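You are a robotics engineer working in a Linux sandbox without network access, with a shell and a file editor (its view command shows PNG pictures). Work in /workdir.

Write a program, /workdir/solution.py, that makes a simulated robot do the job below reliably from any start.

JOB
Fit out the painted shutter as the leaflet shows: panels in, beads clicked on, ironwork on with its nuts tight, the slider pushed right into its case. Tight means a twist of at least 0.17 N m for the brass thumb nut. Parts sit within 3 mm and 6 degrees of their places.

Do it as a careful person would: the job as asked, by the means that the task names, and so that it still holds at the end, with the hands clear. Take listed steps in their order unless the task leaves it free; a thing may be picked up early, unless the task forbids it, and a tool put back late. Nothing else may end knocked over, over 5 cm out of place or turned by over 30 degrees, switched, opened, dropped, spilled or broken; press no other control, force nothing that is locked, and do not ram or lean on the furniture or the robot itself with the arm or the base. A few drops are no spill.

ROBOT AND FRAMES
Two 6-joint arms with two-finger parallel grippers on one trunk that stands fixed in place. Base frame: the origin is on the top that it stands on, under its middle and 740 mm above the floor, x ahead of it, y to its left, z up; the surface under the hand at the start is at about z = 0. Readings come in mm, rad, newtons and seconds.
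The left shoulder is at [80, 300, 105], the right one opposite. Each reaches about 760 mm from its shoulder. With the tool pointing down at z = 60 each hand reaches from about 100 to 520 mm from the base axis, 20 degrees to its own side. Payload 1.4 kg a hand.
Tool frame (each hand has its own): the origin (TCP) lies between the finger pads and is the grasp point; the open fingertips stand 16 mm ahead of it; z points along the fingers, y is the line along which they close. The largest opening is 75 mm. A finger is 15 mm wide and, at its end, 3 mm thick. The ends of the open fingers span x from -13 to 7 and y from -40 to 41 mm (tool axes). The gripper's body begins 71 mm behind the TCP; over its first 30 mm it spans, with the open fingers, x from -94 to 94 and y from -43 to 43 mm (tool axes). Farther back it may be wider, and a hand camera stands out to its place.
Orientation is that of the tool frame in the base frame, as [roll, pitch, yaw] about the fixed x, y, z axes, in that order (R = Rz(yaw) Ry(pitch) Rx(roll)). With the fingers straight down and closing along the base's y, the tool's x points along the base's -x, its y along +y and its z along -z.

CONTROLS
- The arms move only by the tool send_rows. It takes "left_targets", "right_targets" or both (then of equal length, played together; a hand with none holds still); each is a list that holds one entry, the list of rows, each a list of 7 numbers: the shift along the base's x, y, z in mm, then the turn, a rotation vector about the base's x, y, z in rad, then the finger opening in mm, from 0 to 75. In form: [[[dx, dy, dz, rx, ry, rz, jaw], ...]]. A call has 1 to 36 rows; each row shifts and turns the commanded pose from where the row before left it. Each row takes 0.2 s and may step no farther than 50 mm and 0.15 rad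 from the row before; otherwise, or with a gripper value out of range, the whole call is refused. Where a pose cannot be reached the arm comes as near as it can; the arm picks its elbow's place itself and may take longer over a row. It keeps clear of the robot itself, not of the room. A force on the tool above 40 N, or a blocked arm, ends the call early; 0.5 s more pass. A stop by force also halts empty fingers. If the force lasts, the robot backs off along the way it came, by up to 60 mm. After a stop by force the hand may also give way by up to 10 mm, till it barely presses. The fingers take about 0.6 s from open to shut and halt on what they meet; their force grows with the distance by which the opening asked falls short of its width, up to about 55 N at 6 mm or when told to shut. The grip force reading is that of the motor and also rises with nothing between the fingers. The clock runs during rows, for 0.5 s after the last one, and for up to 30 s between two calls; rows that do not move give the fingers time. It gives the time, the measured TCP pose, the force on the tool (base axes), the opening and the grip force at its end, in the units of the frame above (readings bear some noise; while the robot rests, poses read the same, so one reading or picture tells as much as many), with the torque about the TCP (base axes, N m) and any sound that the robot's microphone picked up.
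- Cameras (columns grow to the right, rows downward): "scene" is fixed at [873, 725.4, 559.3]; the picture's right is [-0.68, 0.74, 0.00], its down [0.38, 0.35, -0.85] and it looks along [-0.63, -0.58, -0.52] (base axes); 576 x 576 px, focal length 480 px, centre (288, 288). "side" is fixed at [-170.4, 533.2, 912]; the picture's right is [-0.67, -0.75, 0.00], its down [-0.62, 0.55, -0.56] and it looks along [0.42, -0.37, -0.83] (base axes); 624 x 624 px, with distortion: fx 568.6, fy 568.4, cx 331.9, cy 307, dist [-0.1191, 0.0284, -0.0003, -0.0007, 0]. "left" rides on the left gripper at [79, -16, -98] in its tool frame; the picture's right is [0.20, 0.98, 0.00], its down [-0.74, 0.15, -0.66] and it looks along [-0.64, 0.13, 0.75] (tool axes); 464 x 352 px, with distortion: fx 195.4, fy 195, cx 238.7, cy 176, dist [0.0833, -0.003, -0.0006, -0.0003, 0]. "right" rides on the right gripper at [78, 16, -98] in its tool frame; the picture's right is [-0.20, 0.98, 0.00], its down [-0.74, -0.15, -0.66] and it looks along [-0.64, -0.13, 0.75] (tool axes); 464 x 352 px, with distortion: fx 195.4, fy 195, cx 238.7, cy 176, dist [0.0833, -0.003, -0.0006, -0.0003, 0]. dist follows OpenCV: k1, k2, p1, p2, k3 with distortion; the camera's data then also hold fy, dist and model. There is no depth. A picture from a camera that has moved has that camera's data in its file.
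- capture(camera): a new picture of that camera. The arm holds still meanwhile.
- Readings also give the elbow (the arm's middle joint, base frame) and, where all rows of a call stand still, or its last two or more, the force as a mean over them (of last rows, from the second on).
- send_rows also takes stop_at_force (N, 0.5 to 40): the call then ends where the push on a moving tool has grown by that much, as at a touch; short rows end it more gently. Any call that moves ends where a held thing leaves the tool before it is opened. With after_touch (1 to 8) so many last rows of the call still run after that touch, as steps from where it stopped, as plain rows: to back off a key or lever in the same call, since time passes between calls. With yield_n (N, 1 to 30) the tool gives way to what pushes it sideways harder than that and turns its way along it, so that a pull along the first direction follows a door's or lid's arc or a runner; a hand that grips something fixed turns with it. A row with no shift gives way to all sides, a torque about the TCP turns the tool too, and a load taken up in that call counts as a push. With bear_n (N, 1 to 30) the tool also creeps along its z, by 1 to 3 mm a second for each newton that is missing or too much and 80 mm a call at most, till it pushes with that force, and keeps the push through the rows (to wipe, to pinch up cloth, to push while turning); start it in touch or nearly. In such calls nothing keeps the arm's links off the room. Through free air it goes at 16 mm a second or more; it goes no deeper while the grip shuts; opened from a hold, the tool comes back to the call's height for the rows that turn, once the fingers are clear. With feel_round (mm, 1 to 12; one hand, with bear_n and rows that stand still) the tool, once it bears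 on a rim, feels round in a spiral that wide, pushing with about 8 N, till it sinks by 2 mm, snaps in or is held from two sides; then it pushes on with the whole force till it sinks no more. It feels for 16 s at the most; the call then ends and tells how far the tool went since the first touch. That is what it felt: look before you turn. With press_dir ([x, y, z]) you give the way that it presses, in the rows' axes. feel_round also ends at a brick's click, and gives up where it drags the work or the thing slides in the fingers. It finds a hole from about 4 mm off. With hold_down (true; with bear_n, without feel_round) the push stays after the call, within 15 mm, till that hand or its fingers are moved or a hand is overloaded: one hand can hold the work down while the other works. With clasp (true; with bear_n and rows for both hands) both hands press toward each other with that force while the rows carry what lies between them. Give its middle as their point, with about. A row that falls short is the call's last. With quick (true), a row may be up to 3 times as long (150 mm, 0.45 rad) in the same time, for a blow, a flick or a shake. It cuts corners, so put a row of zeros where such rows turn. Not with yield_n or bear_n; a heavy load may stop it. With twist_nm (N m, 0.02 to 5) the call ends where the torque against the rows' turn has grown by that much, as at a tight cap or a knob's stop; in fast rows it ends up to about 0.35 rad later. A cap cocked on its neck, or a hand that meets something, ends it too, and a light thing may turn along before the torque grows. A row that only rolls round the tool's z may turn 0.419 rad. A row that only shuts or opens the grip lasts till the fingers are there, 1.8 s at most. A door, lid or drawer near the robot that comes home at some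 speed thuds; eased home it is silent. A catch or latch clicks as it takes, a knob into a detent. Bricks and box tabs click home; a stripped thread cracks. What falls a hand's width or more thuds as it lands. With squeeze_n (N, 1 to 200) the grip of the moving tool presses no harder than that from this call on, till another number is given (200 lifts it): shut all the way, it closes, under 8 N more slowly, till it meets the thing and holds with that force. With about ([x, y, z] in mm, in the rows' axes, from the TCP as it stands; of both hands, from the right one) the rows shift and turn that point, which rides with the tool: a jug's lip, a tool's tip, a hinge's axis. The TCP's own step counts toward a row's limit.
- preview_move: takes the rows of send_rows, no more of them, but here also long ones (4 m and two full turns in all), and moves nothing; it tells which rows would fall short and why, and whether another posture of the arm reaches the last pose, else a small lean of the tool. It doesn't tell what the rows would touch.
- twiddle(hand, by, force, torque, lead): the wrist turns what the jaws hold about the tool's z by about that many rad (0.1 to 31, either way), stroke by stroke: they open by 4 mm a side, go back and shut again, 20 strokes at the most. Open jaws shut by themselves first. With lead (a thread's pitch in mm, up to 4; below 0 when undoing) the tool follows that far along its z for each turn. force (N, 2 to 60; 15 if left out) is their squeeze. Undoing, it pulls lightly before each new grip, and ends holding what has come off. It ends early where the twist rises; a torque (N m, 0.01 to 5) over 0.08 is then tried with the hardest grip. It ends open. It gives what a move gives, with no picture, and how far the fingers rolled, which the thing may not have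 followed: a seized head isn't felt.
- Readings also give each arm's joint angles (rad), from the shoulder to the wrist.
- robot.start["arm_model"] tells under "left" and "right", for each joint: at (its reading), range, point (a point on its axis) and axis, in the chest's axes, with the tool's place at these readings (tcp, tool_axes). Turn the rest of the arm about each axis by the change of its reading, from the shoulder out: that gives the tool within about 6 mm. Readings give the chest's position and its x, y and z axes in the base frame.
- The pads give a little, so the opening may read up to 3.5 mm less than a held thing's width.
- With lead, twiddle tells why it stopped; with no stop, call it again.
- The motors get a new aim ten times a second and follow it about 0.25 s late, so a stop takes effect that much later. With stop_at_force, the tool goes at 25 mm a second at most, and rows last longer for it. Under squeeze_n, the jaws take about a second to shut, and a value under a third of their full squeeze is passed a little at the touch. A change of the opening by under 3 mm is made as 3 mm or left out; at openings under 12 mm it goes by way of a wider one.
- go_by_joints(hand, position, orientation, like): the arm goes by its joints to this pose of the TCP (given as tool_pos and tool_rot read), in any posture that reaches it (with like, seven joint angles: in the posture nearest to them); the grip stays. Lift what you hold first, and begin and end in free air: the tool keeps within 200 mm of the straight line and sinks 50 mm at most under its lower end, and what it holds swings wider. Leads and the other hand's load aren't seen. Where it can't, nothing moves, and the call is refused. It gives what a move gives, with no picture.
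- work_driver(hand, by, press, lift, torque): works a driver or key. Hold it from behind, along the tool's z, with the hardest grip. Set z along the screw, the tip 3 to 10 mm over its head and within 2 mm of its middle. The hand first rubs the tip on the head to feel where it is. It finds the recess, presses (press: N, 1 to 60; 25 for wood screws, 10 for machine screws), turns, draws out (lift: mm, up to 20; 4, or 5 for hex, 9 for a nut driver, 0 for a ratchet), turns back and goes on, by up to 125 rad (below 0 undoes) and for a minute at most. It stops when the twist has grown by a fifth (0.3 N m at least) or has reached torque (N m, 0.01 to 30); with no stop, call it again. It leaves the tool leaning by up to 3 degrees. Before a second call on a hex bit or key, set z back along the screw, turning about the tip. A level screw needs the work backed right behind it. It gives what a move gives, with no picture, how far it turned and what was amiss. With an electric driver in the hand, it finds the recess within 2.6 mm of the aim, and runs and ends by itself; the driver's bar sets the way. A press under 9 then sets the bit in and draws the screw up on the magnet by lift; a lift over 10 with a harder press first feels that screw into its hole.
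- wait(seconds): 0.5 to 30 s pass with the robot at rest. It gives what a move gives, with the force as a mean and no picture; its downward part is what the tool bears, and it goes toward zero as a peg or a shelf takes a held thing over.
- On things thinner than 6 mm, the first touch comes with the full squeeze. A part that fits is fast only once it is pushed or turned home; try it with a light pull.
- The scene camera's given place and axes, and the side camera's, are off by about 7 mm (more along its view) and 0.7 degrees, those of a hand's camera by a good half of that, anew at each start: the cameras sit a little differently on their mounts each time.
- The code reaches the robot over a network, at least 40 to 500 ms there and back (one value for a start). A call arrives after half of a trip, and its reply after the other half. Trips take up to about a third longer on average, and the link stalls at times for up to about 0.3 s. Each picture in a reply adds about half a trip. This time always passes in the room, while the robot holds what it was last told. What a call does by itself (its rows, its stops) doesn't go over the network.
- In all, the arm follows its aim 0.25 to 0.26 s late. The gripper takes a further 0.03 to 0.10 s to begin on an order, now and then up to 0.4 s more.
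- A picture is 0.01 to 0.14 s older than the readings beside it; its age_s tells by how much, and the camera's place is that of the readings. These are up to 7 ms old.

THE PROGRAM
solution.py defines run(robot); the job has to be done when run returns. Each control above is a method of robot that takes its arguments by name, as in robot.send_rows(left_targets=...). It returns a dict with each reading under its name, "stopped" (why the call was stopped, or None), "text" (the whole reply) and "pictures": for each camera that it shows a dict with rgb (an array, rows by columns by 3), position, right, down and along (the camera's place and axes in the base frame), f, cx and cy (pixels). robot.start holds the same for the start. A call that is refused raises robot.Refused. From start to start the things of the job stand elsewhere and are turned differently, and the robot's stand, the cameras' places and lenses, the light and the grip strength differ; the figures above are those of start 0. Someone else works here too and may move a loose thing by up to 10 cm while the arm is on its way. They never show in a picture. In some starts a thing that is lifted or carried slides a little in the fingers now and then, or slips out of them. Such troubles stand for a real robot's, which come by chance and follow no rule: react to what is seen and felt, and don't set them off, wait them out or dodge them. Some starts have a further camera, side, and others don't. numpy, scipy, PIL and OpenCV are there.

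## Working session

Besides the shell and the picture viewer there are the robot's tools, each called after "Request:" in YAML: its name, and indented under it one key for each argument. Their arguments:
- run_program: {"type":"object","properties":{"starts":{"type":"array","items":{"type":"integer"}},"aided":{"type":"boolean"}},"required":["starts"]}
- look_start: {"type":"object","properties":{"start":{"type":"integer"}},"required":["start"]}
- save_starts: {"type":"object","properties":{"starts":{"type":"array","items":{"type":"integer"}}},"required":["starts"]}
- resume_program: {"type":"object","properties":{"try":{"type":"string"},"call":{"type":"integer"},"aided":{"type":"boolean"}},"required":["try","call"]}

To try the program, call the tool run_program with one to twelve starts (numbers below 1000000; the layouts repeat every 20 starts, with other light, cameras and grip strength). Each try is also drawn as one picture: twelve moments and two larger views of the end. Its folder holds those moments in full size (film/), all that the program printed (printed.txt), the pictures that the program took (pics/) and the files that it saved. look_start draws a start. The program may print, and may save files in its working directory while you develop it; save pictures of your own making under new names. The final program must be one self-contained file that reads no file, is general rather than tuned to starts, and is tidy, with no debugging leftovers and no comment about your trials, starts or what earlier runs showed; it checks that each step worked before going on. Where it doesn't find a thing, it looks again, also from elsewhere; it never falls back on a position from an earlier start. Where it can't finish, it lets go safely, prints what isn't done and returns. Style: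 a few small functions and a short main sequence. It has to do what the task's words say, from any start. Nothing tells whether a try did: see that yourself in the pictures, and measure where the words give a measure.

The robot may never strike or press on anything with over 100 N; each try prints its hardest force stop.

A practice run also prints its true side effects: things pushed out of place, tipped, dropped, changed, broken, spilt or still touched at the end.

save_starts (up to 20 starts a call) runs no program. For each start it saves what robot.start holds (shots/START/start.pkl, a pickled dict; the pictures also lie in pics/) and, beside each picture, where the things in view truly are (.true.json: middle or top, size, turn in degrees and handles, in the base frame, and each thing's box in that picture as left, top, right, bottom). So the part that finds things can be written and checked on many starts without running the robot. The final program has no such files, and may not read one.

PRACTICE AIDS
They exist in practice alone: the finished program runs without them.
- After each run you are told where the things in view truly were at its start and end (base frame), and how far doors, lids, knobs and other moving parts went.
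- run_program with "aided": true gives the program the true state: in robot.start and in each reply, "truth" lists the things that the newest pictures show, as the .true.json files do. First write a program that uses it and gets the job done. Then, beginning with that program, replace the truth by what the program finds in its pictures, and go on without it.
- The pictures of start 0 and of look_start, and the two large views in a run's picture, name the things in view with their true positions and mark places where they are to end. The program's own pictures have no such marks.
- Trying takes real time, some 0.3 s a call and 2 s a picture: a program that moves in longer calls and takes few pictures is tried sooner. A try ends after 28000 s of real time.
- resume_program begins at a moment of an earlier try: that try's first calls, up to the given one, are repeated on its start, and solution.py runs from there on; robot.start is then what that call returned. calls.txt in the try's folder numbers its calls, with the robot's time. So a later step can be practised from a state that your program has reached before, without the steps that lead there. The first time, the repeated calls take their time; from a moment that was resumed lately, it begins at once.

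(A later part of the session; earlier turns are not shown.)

Request:
run_program:
  starts: [140,144,148,149,151,153,156,158,141,147,157,143]

```text
start 140: the program ran to its end; ended at 1895 s after 1375 calls; force stops 0; side effects: none; picture: runs/038_start140/film.png
truly, at the start (base frame, mm): orange shutter panel middle [219.0, 464.0, 20.0], turned -128.0 degrees; orange shutter panel middle [364.0, 495.0, 20.0], turned 170.0 degrees; black shutter hinge middle [495.0, 479.0, 17.0], turned 46.0 degrees; black shutter hinge middle [512.0, 339.0, 17.0], turned 35.0 degrees; black bow handle middle [512.0, 170.0, 31.0], turned -90.0 degrees; black tower bolt case middle [512.0, -39.0, 18.0], turned -90.0 degrees; tower bolt slider middle [512.0, -252.0, 26.0], turned -90.0 degrees; long teal bead strip middle [302.0, -240.0, 16.0], turned -90.0 degrees; long teal bead strip middle [350.0, -240.0, 16.0], turned -90.0 degrees; long teal bead strip middle [398.0, -240.0, 16.0], turned -90.0 degrees; long teal bead strip middle [446.0, -240.0, 16.0], turned -90.0 degrees; short teal bead strip middle [206.0, 350.0, 16.0], turned -86.0 degrees; short teal bead strip middle [239.0, 308.0, 16.0], turned -90.0 degrees; short teal bead strip middle [394.0, 374.0, 16.0], turned -43.0 degrees; short teal bead strip middle [361.0, 308.0, 16.0], turned -90.0 degrees; brass thumb nut middle [215.0, -307.0, 19.0], turned 72.0 degrees
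truly, at the end (base frame, mm): orange shutter panel middle [326.0, 150.0, 38.0], turned 90.0 degrees; orange shutter panel middle [326.0, -20.0, 38.0], turned 90.0 degrees; black shutter hinge middle [430.0, 190.0, 45.0], turned -90.0 degrees; black shutter hinge middle [430.0, -60.0, 45.0], turned -90.0 degrees; black bow handle middle [234.0, 159.0, 59.0], turned 90.0 degrees; black tower bolt case middle [234.0, -48.0, 46.0], turned -90.0 degrees; tower bolt slider middle [233.0, -85.0, 58.0], turned -90.0 degrees; long teal bead strip middle [277.0, 150.0, 44.0], turned -90.0 degrees; long teal bead strip middle [377.0, -20.0, 44.0], turned -90.0 degrees; long teal bead strip middle [377.0, 150.0, 44.0], turned -90.0 degrees; long teal bead strip middle [277.0, -20.0, 44.0], turned -90.0 degrees; short teal bead strip middle [327.0, 90.0, 44.0], turned -90.0 degrees; short teal bead strip middle [327.0, 40.0, 44.0], turned -90.0 degrees; short teal bead strip middle [327.0, 210.0, 44.0], turned -91.0 degrees; short teal bead strip middle [327.0, -80.0, 44.0], turned -91.0 degrees; brass thumb nut middle [415.0, 190.0, 51.0], turned 112.0 degrees
The shutter is fitted out.

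start 144: the program ran to its end; ended at 1895 s after 1312 calls; force stops 0; side effects: none; picture: runs/038_start144/film.png
truly, at the start (base frame, mm): orange shutter panel middle [232.0, 390.0, 20.0], turned 81.0 degrees; orange shutter panel middle [361.0, 347.0, 20.0], turned -90.0 degrees; black shutter hinge middle [482.0, 360.0, 17.0], turned -90.0 degrees; black shutter hinge middle [482.0, 252.0, 17.0], turned -90.0 degrees; black bow handle middle [512.0, 70.0, 31.0], turned -90.0 degrees; black tower bolt case middle [512.0, -139.0, 18.0], turned -90.0 degrees; tower bolt slider middle [512.0, -352.0, 26.0], turned -90.0 degrees; long teal bead strip middle [302.0, -340.0, 16.0], turned -90.0 degrees; long teal bead strip middle [350.0, -340.0, 16.0], turned -90.0 degrees; long teal bead strip middle [398.0, -340.0, 16.0], turned -90.0 degrees; long teal bead strip middle [446.0, -340.0, 16.0], turned -90.0 degrees; short teal bead strip middle [239.0, 255.0, 16.0], turned -90.0 degrees; short teal bead strip middle [239.0, 208.0, 16.0], turned -90.0 degrees; short teal bead strip middle [361.0, 255.0, 16.0], turned -90.0 degrees; short teal bead strip middle [361.0, 208.0, 16.0], turned -90.0 degrees; brass thumb nut middle [240.0, -398.0, 19.0], turned -56.0 degrees
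truly, at the end (base frame, mm): orange shutter panel middle [326.0, -120.0, 38.0], turned -90.0 degrees; orange shutter panel middle [327.0, 50.0, 38.0], turned 90.0 degrees; black shutter hinge middle [430.0, 91.0, 45.0], turned -90.0 degrees; black shutter hinge middle [429.0, -160.0, 45.0], turned -90.0 degrees; black bow handle middle [234.0, 60.0, 59.0], turned -90.0 degrees; black tower bolt case middle [234.0, -148.0, 46.0], turned -90.0 degrees; tower bolt slider middle [233.0, -184.0, 58.0], turned -90.0 degrees; long teal bead strip middle [277.0, 50.0, 44.0], turned -90.0 degrees; long teal bead strip middle [377.0, -120.0, 44.0], turned -90.0 degrees; long teal bead strip middle [377.0, 50.0, 44.0], turned -90.0 degrees; long teal bead strip middle [277.0, -120.0, 44.0], turned 90.0 degrees; short teal bead strip middle [327.0, -10.0, 44.0], turned -90.0 degrees; short teal bead strip middle [327.0, -180.0, 44.0], turned 90.0 degrees; short teal bead strip middle [327.0, -60.0, 44.0], turned -91.0 degrees; short teal bead strip middle [327.0, 110.0, 44.0], turned -90.0 degrees; brass thumb nut middle [415.0, 90.0, 51.0], turned 40.0 degrees
The shutter is fitted out.

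start 148: the program ran to its end; ended at 1780 s after 1481 calls; force stops 0; side effects: none; picture: runs/038_start148/film.png
truly, at the start (base frame, mm): orange shutter panel middle [239.0, 497.0, 20.0], turned -90.0 degrees; orange shutter panel middle [361.0, 497.0, 20.0], turned -90.0 degrees; black shutter hinge middle [477.0, 497.0, 17.0], turned 163.0 degrees; black shutter hinge middle [482.0, 402.0, 17.0], turned -90.0 degrees; black bow handle middle [512.0, 220.0, 31.0], turned -90.0 degrees; black tower bolt case middle [512.0, 11.0, 18.0], turned -90.0 degrees; tower bolt slider middle [496.0, -153.0, 26.0], turned 94.0 degrees; long teal bead strip middle [302.0, -190.0, 16.0], turned -90.0 degrees; long teal bead strip middle [350.0, -190.0, 16.0], turned -90.0 degrees; long teal bead strip middle [398.0, -190.0, 16.0], turned -90.0 degrees; long teal bead strip middle [446.0, -190.0, 16.0], turned -90.0 degrees; short teal bead strip middle [239.0, 405.0, 16.0], turned -90.0 degrees; short teal bead strip middle [239.0, 358.0, 16.0], turned -90.0 degrees; short teal bead strip middle [361.0, 405.0, 16.0], turned -90.0 degrees; short teal bead strip middle [398.0, 643.0, 7.0], turned 92.0 degrees; brass thumb nut middle [231.0, -319.0, 19.0], turned 16.0 degrees
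truly, at the end (base frame, mm): orange shutter panel middle [326.0, 30.0, 38.0], turned 90.0 degrees; orange shutter panel middle [327.0, 200.0, 38.0], turned -90.0 degrees; black shutter hinge middle [430.0, 240.0, 45.0], turned -90.0 degrees; black shutter hinge middle [430.0, -10.0, 45.0], turned -90.0 degrees; black bow handle middle [235.0, 210.0, 59.0], turned 90.0 degrees; black tower bolt case middle [233.0, 2.0, 46.0], turned -90.0 degrees; tower bolt slider middle [233.0, -34.0, 58.0], turned -90.0 degrees; long teal bead strip middle [277.0, 201.0, 44.0], turned -90.0 degrees; long teal bead strip middle [377.0, 30.0, 44.0], turned -90.0 degrees; long teal bead strip middle [377.0, 200.0, 44.0], turned -90.0 degrees; long teal bead strip middle [277.0, 31.0, 44.0], turned 90.0 degrees; short teal bead strip middle [327.0, 140.0, 44.0], turned -91.0 degrees; short teal bead strip middle [327.0, -30.0, 44.0], turned -90.0 degrees; short teal bead strip middle [327.0, 90.0, 44.0], turned -91.0 degrees; short teal bead strip middle [327.0, 260.0, 44.0], turned 89.0 degrees; brass thumb nut middle [234.0, 131.0, 51.0], turned 40.0 degrees
The shutter is fitted out.

start 149: the program ran to its end; ended at 2657 s after 1990 calls; force stops 0; side effects: none; picture: runs/038_start149/film.png
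truly, at the start (base frame, mm): orange shutter panel middle [217.0, 445.0, 20.0], turned -22.0 degrees; orange shutter panel middle [361.0, 447.0, 20.0], turned -90.0 degrees; black shutter hinge middle [488.0, 503.0, 17.0], turned 69.0 degrees; black shutter hinge middle [495.0, 362.0, 17.0], turned 90.0 degrees; black bow handle middle [512.0, 170.0, 31.0], turned -90.0 degrees; black tower bolt case middle [512.0, -39.0, 18.0], turned -90.0 degrees; tower bolt slider middle [512.0, -252.0, 26.0], turned -90.0 degrees; long teal bead strip middle [302.0, -240.0, 16.0], turned -90.0 degrees; long teal bead strip middle [350.0, -240.0, 16.0], turned -90.0 degrees; long teal bead strip middle [398.0, -240.0, 16.0], turned -90.0 degrees; long teal bead strip middle [446.0, -240.0, 16.0], turned -90.0 degrees; short teal bead strip middle [239.0, 355.0, 16.0], turned -90.0 degrees; short teal bead strip middle [239.0, 308.0, 16.0], turned -90.0 degrees; short teal bead strip middle [361.0, 355.0, 16.0], turned -90.0 degrees; short teal bead strip middle [361.0, 308.0, 16.0], turned -90.0 degrees; brass thumb nut middle [210.0, -331.0, 19.0], turned 176.0 degrees
truly, at the end (base frame, mm): orange shutter panel middle [326.0, -19.0, 38.0], turned -90.0 degrees; orange shutter panel middle [327.0, 150.0, 38.0], turned 90.0 degrees; black shutter hinge middle [430.0, 191.0, 45.0], turned -90.0 degrees; black shutter hinge middle [430.0, -60.0, 45.0], turned -90.0 degrees; black bow handle middle [235.0, 160.0, 59.0], turned 90.0 degrees; black tower bolt case middle [233.0, -48.0, 46.0], turned -90.0 degrees; tower bolt slider middle [233.0, -84.0, 58.0], turned -90.0 degrees; long teal bead strip middle [277.0, 151.0, 44.0], turned -90.0 degrees; long teal bead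 strip middle [377.0, -20.0, 44.0], turned -90.0 degrees; long teal bead strip middle [377.0, 150.0, 44.0], turned -90.0 degrees; long teal bead strip middle [277.0, -19.0, 44.0], turned -90.0 degrees; short teal bead strip middle [327.0, 210.0, 44.0], turned -91.0 degrees; short teal bead strip middle [327.0, 40.0, 44.0], turned -90.0 degrees; short teal bead strip middle [327.0, 90.0, 44.0], turned -90.0 degrees; short teal bead strip middle [326.0, -80.0, 44.0], turned -91.0 degrees; brass thumb nut middle [234.0, 241.0, 51.0], turned -144.0 degrees
The shutter is fitted out.

start 151: the program ran to its end; ended at 1996 s after 1784 calls; force stops 0; side effects: none; picture: runs/038_start151/film.png
truly, at the start (base frame, mm): orange shutter panel middle [169.0, 566.0, 20.0], turned 136.0 degrees; orange shutter panel middle [311.0, 547.0, 20.0], turned -90.0 degrees; black shutter hinge middle [456.0, 567.0, 17.0], turned 59.0 degrees; black shutter hinge middle [424.0, 452.0, 17.0], turned -2.0 degrees; black bow handle middle [462.0, 270.0, 31.0], turned -90.0 degrees; black tower bolt case middle [462.0, 61.0, 18.0], turned -90.0 degrees; tower bolt slider middle [436.0, -173.0, 26.0], turned -91.0 degrees; long teal bead strip middle [252.0, -140.0, 16.0], turned -90.0 degrees; long teal bead strip middle [300.0, -140.0, 16.0], turned -90.0 degrees; long teal bead strip middle [348.0, -140.0, 16.0], turned -90.0 degrees; long teal bead strip middle [396.0, -140.0, 16.0], turned -90.0 degrees; short teal bead strip middle [163.0, 448.0, 16.0], turned -91.0 degrees; short teal bead strip middle [189.0, 408.0, 16.0], turned -90.0 degrees; short teal bead strip middle [311.0, 455.0, 16.0], turned -90.0 degrees; short teal bead strip middle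 [311.0, 408.0, 16.0], turned -90.0 degrees; brass thumb nut middle [181.0, -235.0, 19.0], turned 159.0 degrees
truly, at the end (base frame, mm): orange shutter panel middle [276.0, 80.0, 38.0], turned 90.0 degrees; orange shutter panel middle [277.0, 250.0, 38.0], turned -90.0 degrees; black shutter hinge middle [380.0, 290.0, 45.0], turned -90.0 degrees; black shutter hinge middle [380.0, 40.0, 45.0], turned -90.0 degrees; black bow handle middle [184.0, 260.0, 59.0], turned 90.0 degrees; black tower bolt case middle [184.0, 51.0, 46.0], turned -90.0 degrees; tower bolt slider middle [184.0, 14.0, 58.0], turned -90.0 degrees; long teal bead strip middle [227.0, 250.0, 44.0], turned -90.0 degrees; long teal bead strip middle [327.0, 250.0, 44.0], turned -90.0 degrees; long teal bead strip middle [327.0, 80.0, 44.0], turned -90.0 degrees; long teal bead strip middle [227.0, 80.0, 44.0], turned -90.0 degrees; short teal bead strip middle [277.0, 190.0, 44.0], turned -91.0 degrees; short teal bead strip middle [277.0, 140.0, 44.0], turned -91.0 degrees; short teal bead strip middle [277.0, 310.0, 44.0], turned -91.0 degrees; short teal bead strip middle [277.0, 20.0, 44.0], turned -90.0 degrees; brass thumb nut middle [184.0, 340.0, 51.0], turned -116.0 degrees
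The shutter is fitted out.

start 153: the program ran to its end; ended at 2193 s after 1355 calls; force stops 0; side effects: none; picture: runs/038_start153/film.png
truly, at the start (base frame, mm): orange shutter panel middle [221.0, 393.0, 20.0], turned -160.0 degrees; orange shutter panel middle [361.0, 347.0, 20.0], turned -90.0 degrees; black shutter hinge middle [499.0, 412.0, 17.0], turned 151.0 degrees; black shutter hinge middle [474.0, 273.0, 17.0], turned 164.0 degrees; black bow handle middle [512.0, 70.0, 31.0], turned -90.0 degrees; black tower bolt case middle [512.0, -139.0, 18.0], turned -90.0 degrees; tower bolt slider middle [512.0, -352.0, 26.0], turned -90.0 degrees; long teal bead strip middle [302.0, -340.0, 16.0], turned -90.0 degrees; long teal bead strip middle [350.0, -340.0, 16.0], turned -90.0 degrees; long teal bead strip middle [398.0, -340.0, 16.0], turned -90.0 degrees; long teal bead strip middle [446.0, -340.0, 16.0], turned -90.0 degrees; short teal bead strip middle [239.0, 255.0, 16.0], turned -90.0 degrees; short teal bead strip middle [239.0, 208.0, 16.0], turned -90.0 degrees; short teal bead strip middle [361.0, 255.0, 16.0], turned -90.0 degrees; short teal bead strip middle [361.0, 208.0, 16.0], turned -90.0 degrees; brass thumb nut middle [230.0, -401.0, 19.0], turned -178.0 degrees
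truly, at the end (base frame, mm): orange shutter panel middle [326.0, -119.0, 38.0], turned -90.0 degrees; orange shutter panel middle [326.0, 50.0, 38.0], turned 90.0 degrees; black shutter hinge middle [429.0, 90.0, 45.0], turned -90.0 degrees; black shutter hinge middle [429.0, -159.0, 45.0], turned -90.0 degrees; black bow handle middle [234.0, 59.0, 59.0], turned -90.0 degrees; black tower bolt case middle [234.0, -149.0, 46.0], turned -90.0 degrees; tower bolt slider middle [234.0, -186.0, 58.0], turned -90.0 degrees; long teal bead strip middle [277.0, 50.0, 44.0], turned -90.0 degrees; long teal bead strip middle [377.0, -120.0, 44.0], turned -90.0 degrees; long teal bead strip middle [377.0, 50.0, 44.0], turned 90.0 degrees; long teal bead strip middle [277.0, -120.0, 44.0], turned 90.0 degrees; short teal bead strip middle [327.0, 110.0, 44.0], turned -90.0 degrees; short teal bead strip middle [327.0, -60.0, 44.0], turned -91.0 degrees; short teal bead strip middle [327.0, -10.0, 44.0], turned -90.0 degrees; short teal bead strip middle [327.0, -180.0, 44.0], turned 91.0 degrees; brass thumb nut middle [415.0, 90.0, 51.0], turned -6.0 degrees
The shutter is fitted out.

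start 156: the program ran to its end; ended at 3387 s after 3604 calls; force stops 0; side effects: none; picture: runs/038_start156/film.png
truly, at the start (base frame, mm): orange shutter panel middle [224.0, 425.0, 20.0], turned -159.0 degrees; orange shutter panel middle [358.0, 502.0, 17.0], turned -80.0 degrees; black shutter hinge middle [496.0, 413.0, 17.0], turned -117.0 degrees; black shutter hinge middle [473.0, 267.0, 17.0], turned -4.0 degrees; black bow handle middle [512.0, 120.0, 31.0], turned -90.0 degrees; black tower bolt case middle [512.0, -89.0, 18.0], turned -90.0 degrees; tower bolt slider middle [512.0, -302.0, 26.0], turned -90.0 degrees; long teal bead strip middle [302.0, -290.0, 16.0], turned -90.0 degrees; long teal bead strip middle [350.0, -290.0, 16.0], turned -90.0 degrees; long teal bead strip middle [398.0, -290.0, 16.0], turned -90.0 degrees; long teal bead strip middle [446.0, -290.0, 16.0], turned -90.0 degrees; short teal bead strip middle [239.0, 305.0, 16.0], turned -90.0 degrees; short teal bead strip middle [154.0, 218.0, 12.0], turned 144.0 degrees; short teal bead strip middle [382.0, 336.0, 16.0], turned 29.0 degrees; short teal bead strip middle [361.0, 258.0, 16.0], turned -90.0 degrees; brass thumb nut middle [245.0, -421.0, 19.0], turned -80.0 degrees
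truly, at the end (base frame, mm): orange shutter panel middle [327.0, 100.0, 38.0], turned 90.0 degrees; orange shutter panel middle [327.0, -70.0, 38.0], turned -90.0 degrees; black shutter hinge middle [430.0, 140.0, 45.0], turned -90.0 degrees; black shutter hinge middle [430.0, -110.0, 45.0], turned -90.0 degrees; black bow handle middle [235.0, 110.0, 59.0], turned 90.0 degrees; black tower bolt case middle [234.0, -98.0, 46.0], turned -90.0 degrees; tower bolt slider middle [233.0, -135.0, 58.0], turned -90.0 degrees; long teal bead strip middle [277.0, 100.0, 44.0], turned -90.0 degrees; long teal bead strip middle [377.0, -70.0, 44.0], turned -90.0 degrees; long teal bead strip middle [377.0, 100.0, 44.0], turned -90.0 degrees; long teal bead strip middle [277.0, -70.0, 44.0], turned 90.0 degrees; short teal bead strip middle [327.0, 40.0, 44.0], turned -91.0 degrees; short teal bead strip middle [327.0, -130.0, 44.0], turned -90.0 degrees; short teal bead strip middle [327.0, 160.0, 44.0], turned 90.0 degrees; short teal bead strip middle [327.0, -10.0, 44.0], turned -90.0 degrees; brass thumb nut middle [234.0, 31.0, 51.0], turned 2.0 degrees
The shutter is fitted out.

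start 158: the program ran to its end; ended at 2059 s after 1549 calls; force stops 0; side effects: none; picture: runs/038_start158/film.png
truly, at the start (base frame, mm): orange shutter panel middle [230.0, 480.0, 20.0], turned -112.0 degrees; orange shutter panel middle [377.0, 543.0, 20.0], turned -15.0 degrees; black shutter hinge middle [506.0, 500.0, 17.0], turned 92.0 degrees; black shutter hinge middle [482.0, 402.0, 17.0], turned -90.0 degrees; black bow handle middle [512.0, 220.0, 31.0], turned -90.0 degrees; black tower bolt case middle [512.0, 11.0, 18.0], turned -90.0 degrees; tower bolt slider middle [512.0, -202.0, 26.0], turned -90.0 degrees; long teal bead strip middle [302.0, -190.0, 16.0], turned -90.0 degrees; long teal bead strip middle [350.0, -190.0, 16.0], turned -90.0 degrees; long teal bead strip middle [398.0, -190.0, 16.0], turned -90.0 degrees; long teal bead strip middle [446.0, -190.0, 16.0], turned -90.0 degrees; short teal bead strip middle [218.0, 389.0, 16.0], turned -90.0 degrees; short teal bead strip middle [239.0, 358.0, 16.0], turned -90.0 degrees; short teal bead strip middle [360.0, 427.0, 16.0], turned 133.0 degrees; short teal bead strip middle [390.0, 355.0, 16.0], turned 80.0 degrees; brass thumb nut middle [264.0, -241.0, 19.0], turned -175.0 degrees
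truly, at the end (base frame, mm): orange shutter panel middle [327.0, 200.0, 38.0], turned -90.0 degrees; orange shutter panel middle [326.0, 30.0, 38.0], turned -90.0 degrees; black shutter hinge middle [430.0, 240.0, 45.0], turned -90.0 degrees; black shutter hinge middle [430.0, -10.0, 45.0], turned -91.0 degrees; black bow handle middle [234.0, 209.0, 59.0], turned 89.0 degrees; black tower bolt case middle [234.0, 1.0, 46.0], turned -90.0 degrees; tower bolt slider middle [234.0, -36.0, 58.0], turned -90.0 degrees; long teal bead strip middle [277.0, 200.0, 44.0], turned -90.0 degrees; long teal bead strip middle [377.0, 30.0, 44.0], turned -90.0 degrees; long teal bead strip middle [377.0, 200.0, 44.0], turned -90.0 degrees; long teal bead strip middle [277.0, 30.0, 44.0], turned -90.0 degrees; short teal bead strip middle [327.0, 140.0, 44.0], turned -91.0 degrees; short teal bead strip middle [327.0, 90.0, 44.0], turned -91.0 degrees; short teal bead strip middle [327.0, 260.0, 44.0], turned 89.0 degrees; short teal bead strip middle [327.0, -30.0, 44.0], turned 90.0 degrees; brass thumb nut middle [415.0, 240.0, 51.0], turned -48.0 degrees
The shutter is fitted out.

start 141: the program ran to its end; ended at 2234 s after 5211 calls; force stops 0; side effects: none; picture: runs/038_start141/film.png
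truly, at the start (base frame, mm): orange shutter panel middle [239.0, 397.0, 20.0], turned -90.0 degrees; orange shutter panel middle [361.0, 397.0, 20.0], turned -90.0 degrees; black shutter hinge middle [475.0, 443.0, 17.0], turned -69.0 degrees; black shutter hinge middle [482.0, 302.0, 17.0], turned -90.0 degrees; black bow handle middle [479.0, 127.0, 31.0], turned -89.0 degrees; black tower bolt case middle [512.0, -89.0, 18.0], turned -90.0 degrees; tower bolt slider middle [512.0, -302.0, 26.0], turned -90.0 degrees; long teal bead strip middle [302.0, -290.0, 16.0], turned -90.0 degrees; long teal bead strip middle [350.0, -290.0, 16.0], turned -90.0 degrees; long teal bead strip middle [398.0, -290.0, 16.0], turned -90.0 degrees; long teal bead strip middle [446.0, -290.0, 16.0], turned -90.0 degrees; short teal bead strip middle [239.0, 305.0, 16.0], turned -90.0 degrees; short teal bead strip middle [126.0, 217.0, 7.0], turned 2.0 degrees; short teal bead strip middle [361.0, 305.0, 16.0], turned -90.0 degrees; short teal bead strip middle [361.0, 258.0, 16.0], turned -90.0 degrees; brass thumb nut middle [233.0, -347.0, 19.0], turned -36.0 degrees
truly, at the end (base frame, mm): orange shutter panel middle [327.0, -70.0, 38.0], turned 90.0 degrees; orange shutter panel middle [327.0, 100.0, 38.0], turned 90.0 degrees; black shutter hinge middle [430.0, 140.0, 45.0], turned -90.0 degrees; black shutter hinge middle [429.0, -111.0, 45.0], turned -90.0 degrees; black bow handle middle [235.0, 110.0, 59.0], turned -90.0 degrees; black tower bolt case middle [233.0, -99.0, 46.0], turned -90.0 degrees; tower bolt slider middle [233.0, -135.0, 58.0], turned -90.0 degrees; long teal bead strip middle [277.0, 100.0, 44.0], turned -90.0 degrees; long teal bead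 strip middle [377.0, -70.0, 44.0], turned -90.0 degrees; long teal bead strip middle [377.0, 100.0, 44.0], turned -90.0 degrees; long teal bead strip middle [277.0, -70.0, 44.0], turned 89.0 degrees; short teal bead strip middle [327.0, 160.0, 44.0], turned -91.0 degrees; short teal bead strip middle [327.0, -10.0, 44.0], turned 90.0 degrees; short teal bead strip middle [327.0, 40.0, 44.0], turned -90.0 degrees; short teal bead strip middle [327.0, -130.0, 44.0], turned 90.0 degrees; brass thumb nut middle [415.0, 140.0, 51.0], turned -20.0 degrees
The shutter is fitted out.

start 147: the program ran to its end; ended at 1929 s after 1445 calls; force stops 0; side effects: none; picture: runs/038_start147/film.png
truly, at the start (base frame, mm): orange shutter panel middle [208.0, 423.0, 20.0], turned 74.0 degrees; orange shutter panel middle [366.0, 539.0, 11.0], turned 154.0 degrees; black shutter hinge middle [492.0, 421.0, 17.0], turned 175.0 degrees; black shutter hinge middle [482.0, 302.0, 17.0], turned -90.0 degrees; black bow handle middle [512.0, 120.0, 31.0], turned -90.0 degrees; black tower bolt case middle [512.0, -89.0, 18.0], turned -90.0 degrees; tower bolt slider middle [512.0, -302.0, 26.0], turned -90.0 degrees; long teal bead strip middle [302.0, -290.0, 16.0], turned -90.0 degrees; long teal bead strip middle [350.0, -290.0, 16.0], turned -90.0 degrees; long teal bead strip middle [398.0, -290.0, 16.0], turned -90.0 degrees; long teal bead strip middle [446.0, -290.0, 16.0], turned -90.0 degrees; short teal bead strip middle [239.0, 305.0, 16.0], turned -90.0 degrees; short teal bead strip middle [239.0, 258.0, 16.0], turned -90.0 degrees; short teal bead strip middle [361.0, 305.0, 16.0], turned -90.0 degrees; short teal bead strip middle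 [361.0, 367.0, 16.0], turned -100.0 degrees; brass thumb nut middle [253.0, -367.0, 19.0], turned 82.0 degrees
truly, at the end (base frame, mm): orange shutter panel middle [327.0, 100.0, 38.0], turned -90.0 degrees; orange shutter panel middle [327.0, -70.0, 38.0], turned 90.0 degrees; black shutter hinge middle [430.0, 140.0, 45.0], turned -90.0 degrees; black shutter hinge middle [430.0, -109.0, 45.0], turned -90.0 degrees; black bow handle middle [235.0, 110.0, 59.0], turned 90.0 degrees; black tower bolt case middle [233.0, -98.0, 46.0], turned -90.0 degrees; tower bolt slider middle [233.0, -134.0, 58.0], turned -91.0 degrees; long teal bead strip middle [277.0, 100.0, 44.0], turned -90.0 degrees; long teal bead strip middle [377.0, -70.0, 44.0], turned -90.0 degrees; long teal bead strip middle [377.0, 100.0, 44.0], turned -90.0 degrees; long teal bead strip middle [277.0, -70.0, 44.0], turned -90.0 degrees; short teal bead strip middle [327.0, 40.0, 44.0], turned -90.0 degrees; short teal bead strip middle [327.0, -130.0, 44.0], turned 90.0 degrees; short teal bead strip middle [327.0, -10.0, 44.0], turned -91.0 degrees; short teal bead strip middle [327.0, 160.0, 44.0], turned -91.0 degrees; brass thumb nut middle [415.0, 140.0, 51.0], turned 129.0 degrees
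The shutter is fitted out.

start 157: the program ran to its end; ended at 1882 s after 1640 calls; force stops 0; side effects: none; picture: runs/038_start157/film.png
truly, at the start (base frame, mm): orange shutter panel middle [221.0, 202.0, 20.0], turned -170.0 degrees; orange shutter panel middle [370.0, 241.0, 17.0], turned -113.0 degrees; black shutter hinge middle [511.0, 201.0, 17.0], turned 68.0 degrees; black shutter hinge middle [481.0, 85.0, 17.0], turned 68.0 degrees; black bow handle middle [512.0, -130.0, 31.0], turned -90.0 degrees; black tower bolt case middle [512.0, -339.0, 18.0], turned -90.0 degrees; tower bolt slider middle [512.0, -552.0, 26.0], turned -90.0 degrees; long teal bead strip middle [302.0, -540.0, 16.0], turned -90.0 degrees; long teal bead strip middle [350.0, -540.0, 16.0], turned -90.0 degrees; long teal bead strip middle [398.0, -540.0, 16.0], turned -90.0 degrees; long teal bead strip middle [446.0, -540.0, 16.0], turned -90.0 degrees; short teal bead strip middle [140.0, -69.0, 12.0], turned -81.0 degrees; short teal bead strip middle [207.0, 7.0, 16.0], turned -100.0 degrees; short teal bead strip middle [361.0, 55.0, 16.0], turned -90.0 degrees; short teal bead strip middle [361.0, 8.0, 16.0], turned -90.0 degrees; brass thumb nut middle [238.0, -663.0, 19.0], turned -151.0 degrees
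truly, at the end (base frame, mm): orange shutter panel middle [327.0, -150.0, 38.0], turned 90.0 degrees; orange shutter panel middle [326.0, -320.0, 38.0], turned 90.0 degrees; black shutter hinge middle [430.0, -109.0, 45.0], turned -90.0 degrees; black shutter hinge middle [430.0, -359.0, 45.0], turned -90.0 degrees; black bow handle middle [235.0, -140.0, 59.0], turned -90.0 degrees; black tower bolt case middle [234.0, -349.0, 46.0], turned -90.0 degrees; tower bolt slider middle [234.0, -386.0, 58.0], turned -90.0 degrees; long teal bead strip middle [277.0, -150.0, 44.0], turned 90.0 degrees; long teal bead strip middle [377.0, -320.0, 44.0], turned -90.0 degrees; long teal bead strip middle [377.0, -150.0, 44.0], turned -90.0 degrees; long teal bead strip middle [277.0, -320.0, 44.0], turned -90.0 degrees; short teal bead strip middle [327.0, -380.0, 44.0], turned -90.0 degrees; short teal bead strip middle [327.0, -210.0, 44.0], turned 90.0 degrees; short teal bead strip middle [327.0, -90.0, 44.0], turned -89.0 degrees; short teal bead strip middle [327.0, -260.0, 44.0], turned -90.0 degrees; brass thumb nut middle [234.0, -219.0, 51.0], turned -90.0 degrees
The shutter is fitted out.

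start 143: the program ran to its end; ended at 2890 s after 3884 calls; force stops 0; side effects: none; picture: runs/038_start143/film.png
truly, at the start (base frame, mm): orange shutter panel middle [241.0, 449.0, 20.0], turned -7.0 degrees; orange shutter panel middle [361.0, 497.0, 20.0], turned -90.0 degrees; black shutter hinge middle [522.0, 512.0, 17.0], turned 76.0 degrees; black shutter hinge middle [482.0, 402.0, 17.0], turned -90.0 degrees; black bow handle middle [512.0, 220.0, 31.0], turned -90.0 degrees; black tower bolt case middle [506.0, -73.0, 18.0], turned -85.0 degrees; tower bolt slider middle [510.0, -262.0, 26.0], turned -87.0 degrees; long teal bead strip middle [302.0, -190.0, 16.0], turned -90.0 degrees; long teal bead strip middle [350.0, -190.0, 16.0], turned -90.0 degrees; long teal bead strip middle [398.0, -190.0, 16.0], turned -90.0 degrees; long teal bead strip middle [446.0, -190.0, 16.0], turned -90.0 degrees; short teal bead strip middle [156.0, 298.0, 12.0], turned -29.0 degrees; short teal bead strip middle [239.0, 358.0, 16.0], turned -90.0 degrees; short teal bead strip middle [437.0, 560.0, 16.0], turned 14.0 degrees; short teal bead strip middle [361.0, 358.0, 16.0], turned -90.0 degrees; brass thumb nut middle [219.0, -271.0, 19.0], turned -87.0 degrees
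truly, at the end (base frame, mm): orange shutter panel middle [327.0, 200.0, 38.0], turned -90.0 degrees; orange shutter panel middle [326.0, 30.0, 38.0], turned 90.0 degrees; black shutter hinge middle [430.0, 240.0, 45.0], turned -90.0 degrees; black shutter hinge middle [430.0, -10.0, 45.0], turned -91.0 degrees; black bow handle middle [235.0, 210.0, 59.0], turned -90.0 degrees; black tower bolt case middle [234.0, 2.0, 46.0], turned -90.0 degrees; tower bolt slider middle [234.0, -35.0, 58.0], turned -90.0 degrees; long teal bead strip middle [277.0, 200.0, 44.0], turned -90.0 degrees; long teal bead strip middle [377.0, 30.0, 44.0], turned -90.0 degrees; long teal bead strip middle [377.0, 200.0, 44.0], turned -90.0 degrees; long teal bead strip middle [277.0, 30.0, 44.0], turned 90.0 degrees; short teal bead strip middle [327.0, 260.0, 44.0], turned -91.0 degrees; short teal bead strip middle [327.0, 90.0, 44.0], turned -91.0 degrees; short teal bead strip middle [327.0, 140.0, 44.0], turned 89.0 degrees; short teal bead strip middle [327.0, -30.0, 44.0], turned -90.0 degrees; brass thumb nut middle [234.0, 290.0, 51.0], turned -148.0 degrees
The shutter is fitted out.
```

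```bash
cd /workdir && md5sum solution.py && ls runs/038_start140 runs/038_start140/film | head -30 && head -c 900 runs/038_start140/calls.txt && echo && tail -n 3 runs/038_start140/calls.txt | cut -c1-400; ls runs/038_start140/pics | tail -4
```

```text
00166b129255716c80864df78c3c2350  solution.py
runs/038_start140:
calls.txt
film
film.png
pics
printed.txt
solution.py

runs/038_start140/film:
00_0s.png
01_63s.png
02_150s.png
03_216s.png
04_297s.png
05_460s.png
06_637s.png
07_976s.png
08_1140s.png
09_1335s.png
10_1644s.png
11_1895s.png
1 2.1 s send_rows
2 4.1 s send_rows
3 4.4 s capture
4 6.6 s send_rows
5 6.9 s capture
6 8.9 s send_rows
7 9.2 s capture
8 11.0 s send_rows
9 11.3 s capture
10 13.3 s send_rows
11 13.6 s capture
12 16.1 s send_rows
13 16.4 s capture
14 18.7 s send_rows
15 19.0 s capture
16 50.6 s send_rows
17 52.6 s send_rows
18 52.9 s capture
19 55.1 s send_rows
20 55.4 s capture
21 57.4 s send_rows
22 58.6 s send_rows
23 58.9 s capture
24 60.7 s send_rows
25 61.0 s capture
26 63.0 s send_rows
27 64.2 s send_rows
28 64.5 s capture
29 66.9 s send_rows
30 67.2 s capture
31 69.6 s send_rows
32 69.9 s capture
33 101.3 s send_rows
34 101.6 s preview_move
35 103.0 s send_rows
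36 103.4 s capture
37 108.4 s send_rows
38 108.7 s capture
39 113.7 s send_rows
40 115.3 s send_rows
41 117.1 s send_rows
42 118.3 s send_rows
43 124.9 s send_rows
44 125.2 s capture
45 126.8 s send_rows
46 127.1 s capture
47 128.7 s send
1373 1885.3 s capture
1374 1887.1 s send_rows
1375 1894.5 s send_rows
971_right.json
971_right.png
978_right.json
978_right.png
```

View /workdir/runs/038_start156/film.png

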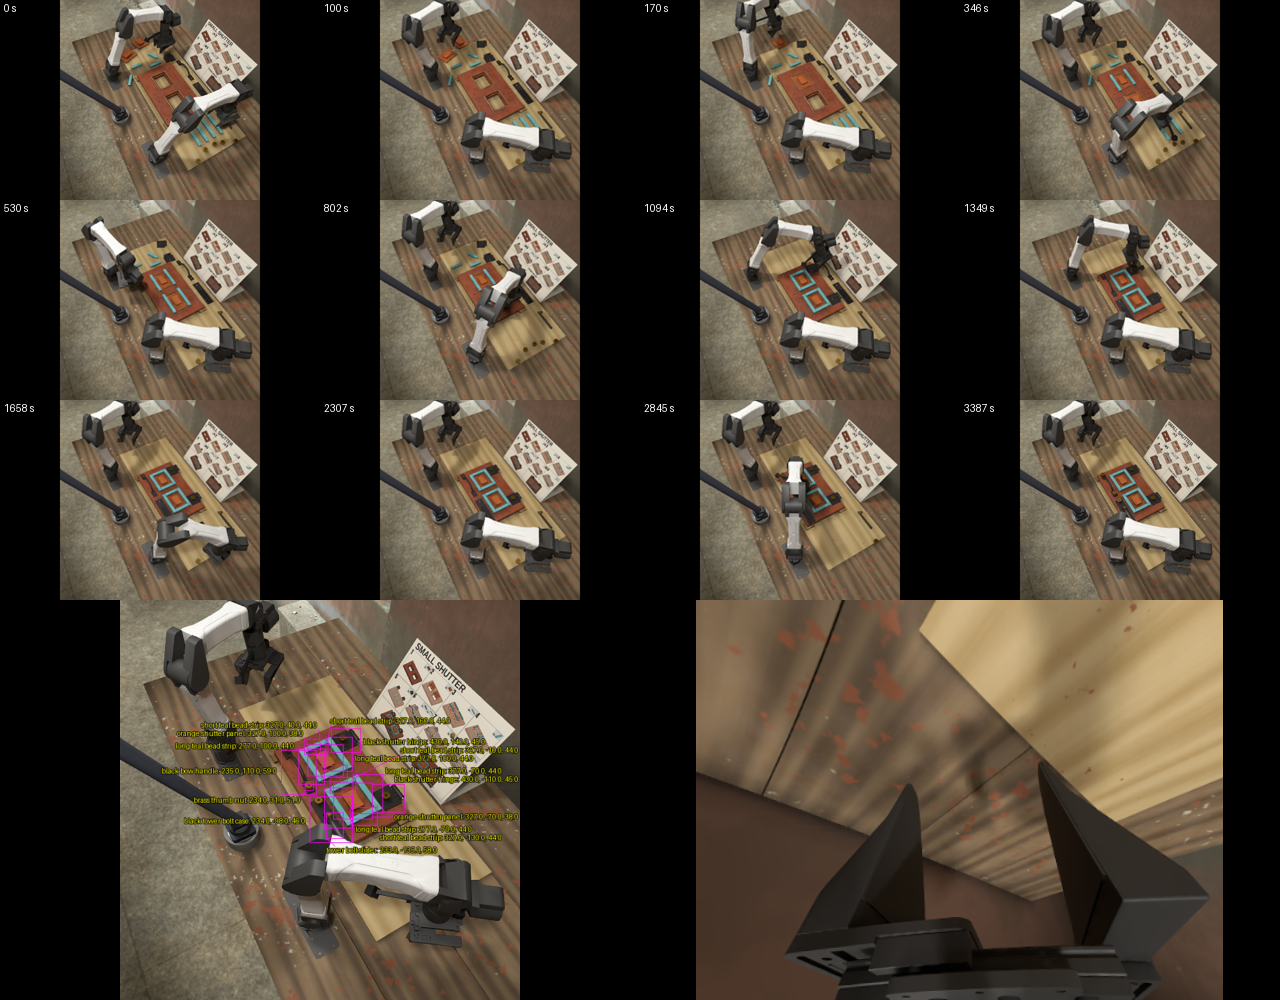

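```bash
cd /workdir && cat > t80.py <<'EOF'
import glob,sys,cv2,numpy as np
run=sys.argv[1]
tiles=[]
for d in sorted(glob.glob(f'runs/{run}_start*')):
    f=sorted(glob.glob(d+'/film/11_*'))[0];im=cv2.imread(f)
    b,g,r=[im[...,i].astype(float)+8 for i in range(3)]
    m=((r/g<.8)&(g>60)).astype(np.uint8)
    m=cv2.dilate(m,np.ones((15,15)))
    n,lab,st,cen=cv2.connectedComponentsWithStats(m)
    k=1+np.argmax(st[1:,4]);x,y=cen[k].astype(int)
    p=cv2.copyMakeBorder(im,120,120,120,120,0)[y:y+240,x:x+240]
    p=cv2.resize(p,(440,440),interpolation=cv2.INTER_CUBIC);p=(255*(p/255.)**.7).astype(np.uint8)
    cv2.putText(p,d.split('start')[1],(5,22),0,.8,(255,255,255),2);tiles.append(p)
while len(tiles)%4:tiles.append(tiles[0]*0)
cv2.imwrite('v/ends.png',np.vstack([np.hstack(tiles[i:i+4]) for i in range(0,len(tiles),4)]))
EOF
python t80.py 038; for d in runs/038_start*; do echo -n "$d "; awk '{$1="";$2="";$3="";print}' $d/calls.txt | sort | uniq -c | sort -rn | tr -s ' ' | tr '\n' ';' | cut -c1-300; echo; done
```

```text
runs/038_start140  761 send_rows; 466 preview_move; 148 capture;

runs/038_start141  4102 preview_move; 920 send_rows; 189 capture;

runs/038_start143  2843 preview_move; 845 send_rows; 196 capture;

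runs/038_start144  784 send_rows; 376 preview_move; 152 capture;

runs/038_start147  840 send_rows; 433 preview_move; 172 capture;

runs/038_start148  844 send_rows; 475 preview_move; 162 capture;

runs/038_start149  1020 send_rows; 750 preview_move; 220 capture;

runs/038_start151  889 send_rows; 733 preview_move; 162 capture;

runs/038_start153  882 send_rows; 312 preview_move; 161 capture;

runs/038_start156  2515 preview_move; 878 send_rows; 211 capture;

runs/038_start157  880 send_rows; 596 preview_move; 164 capture;

runs/038_start158  859 send_rows; 525 preview_move; 165 capture;
```

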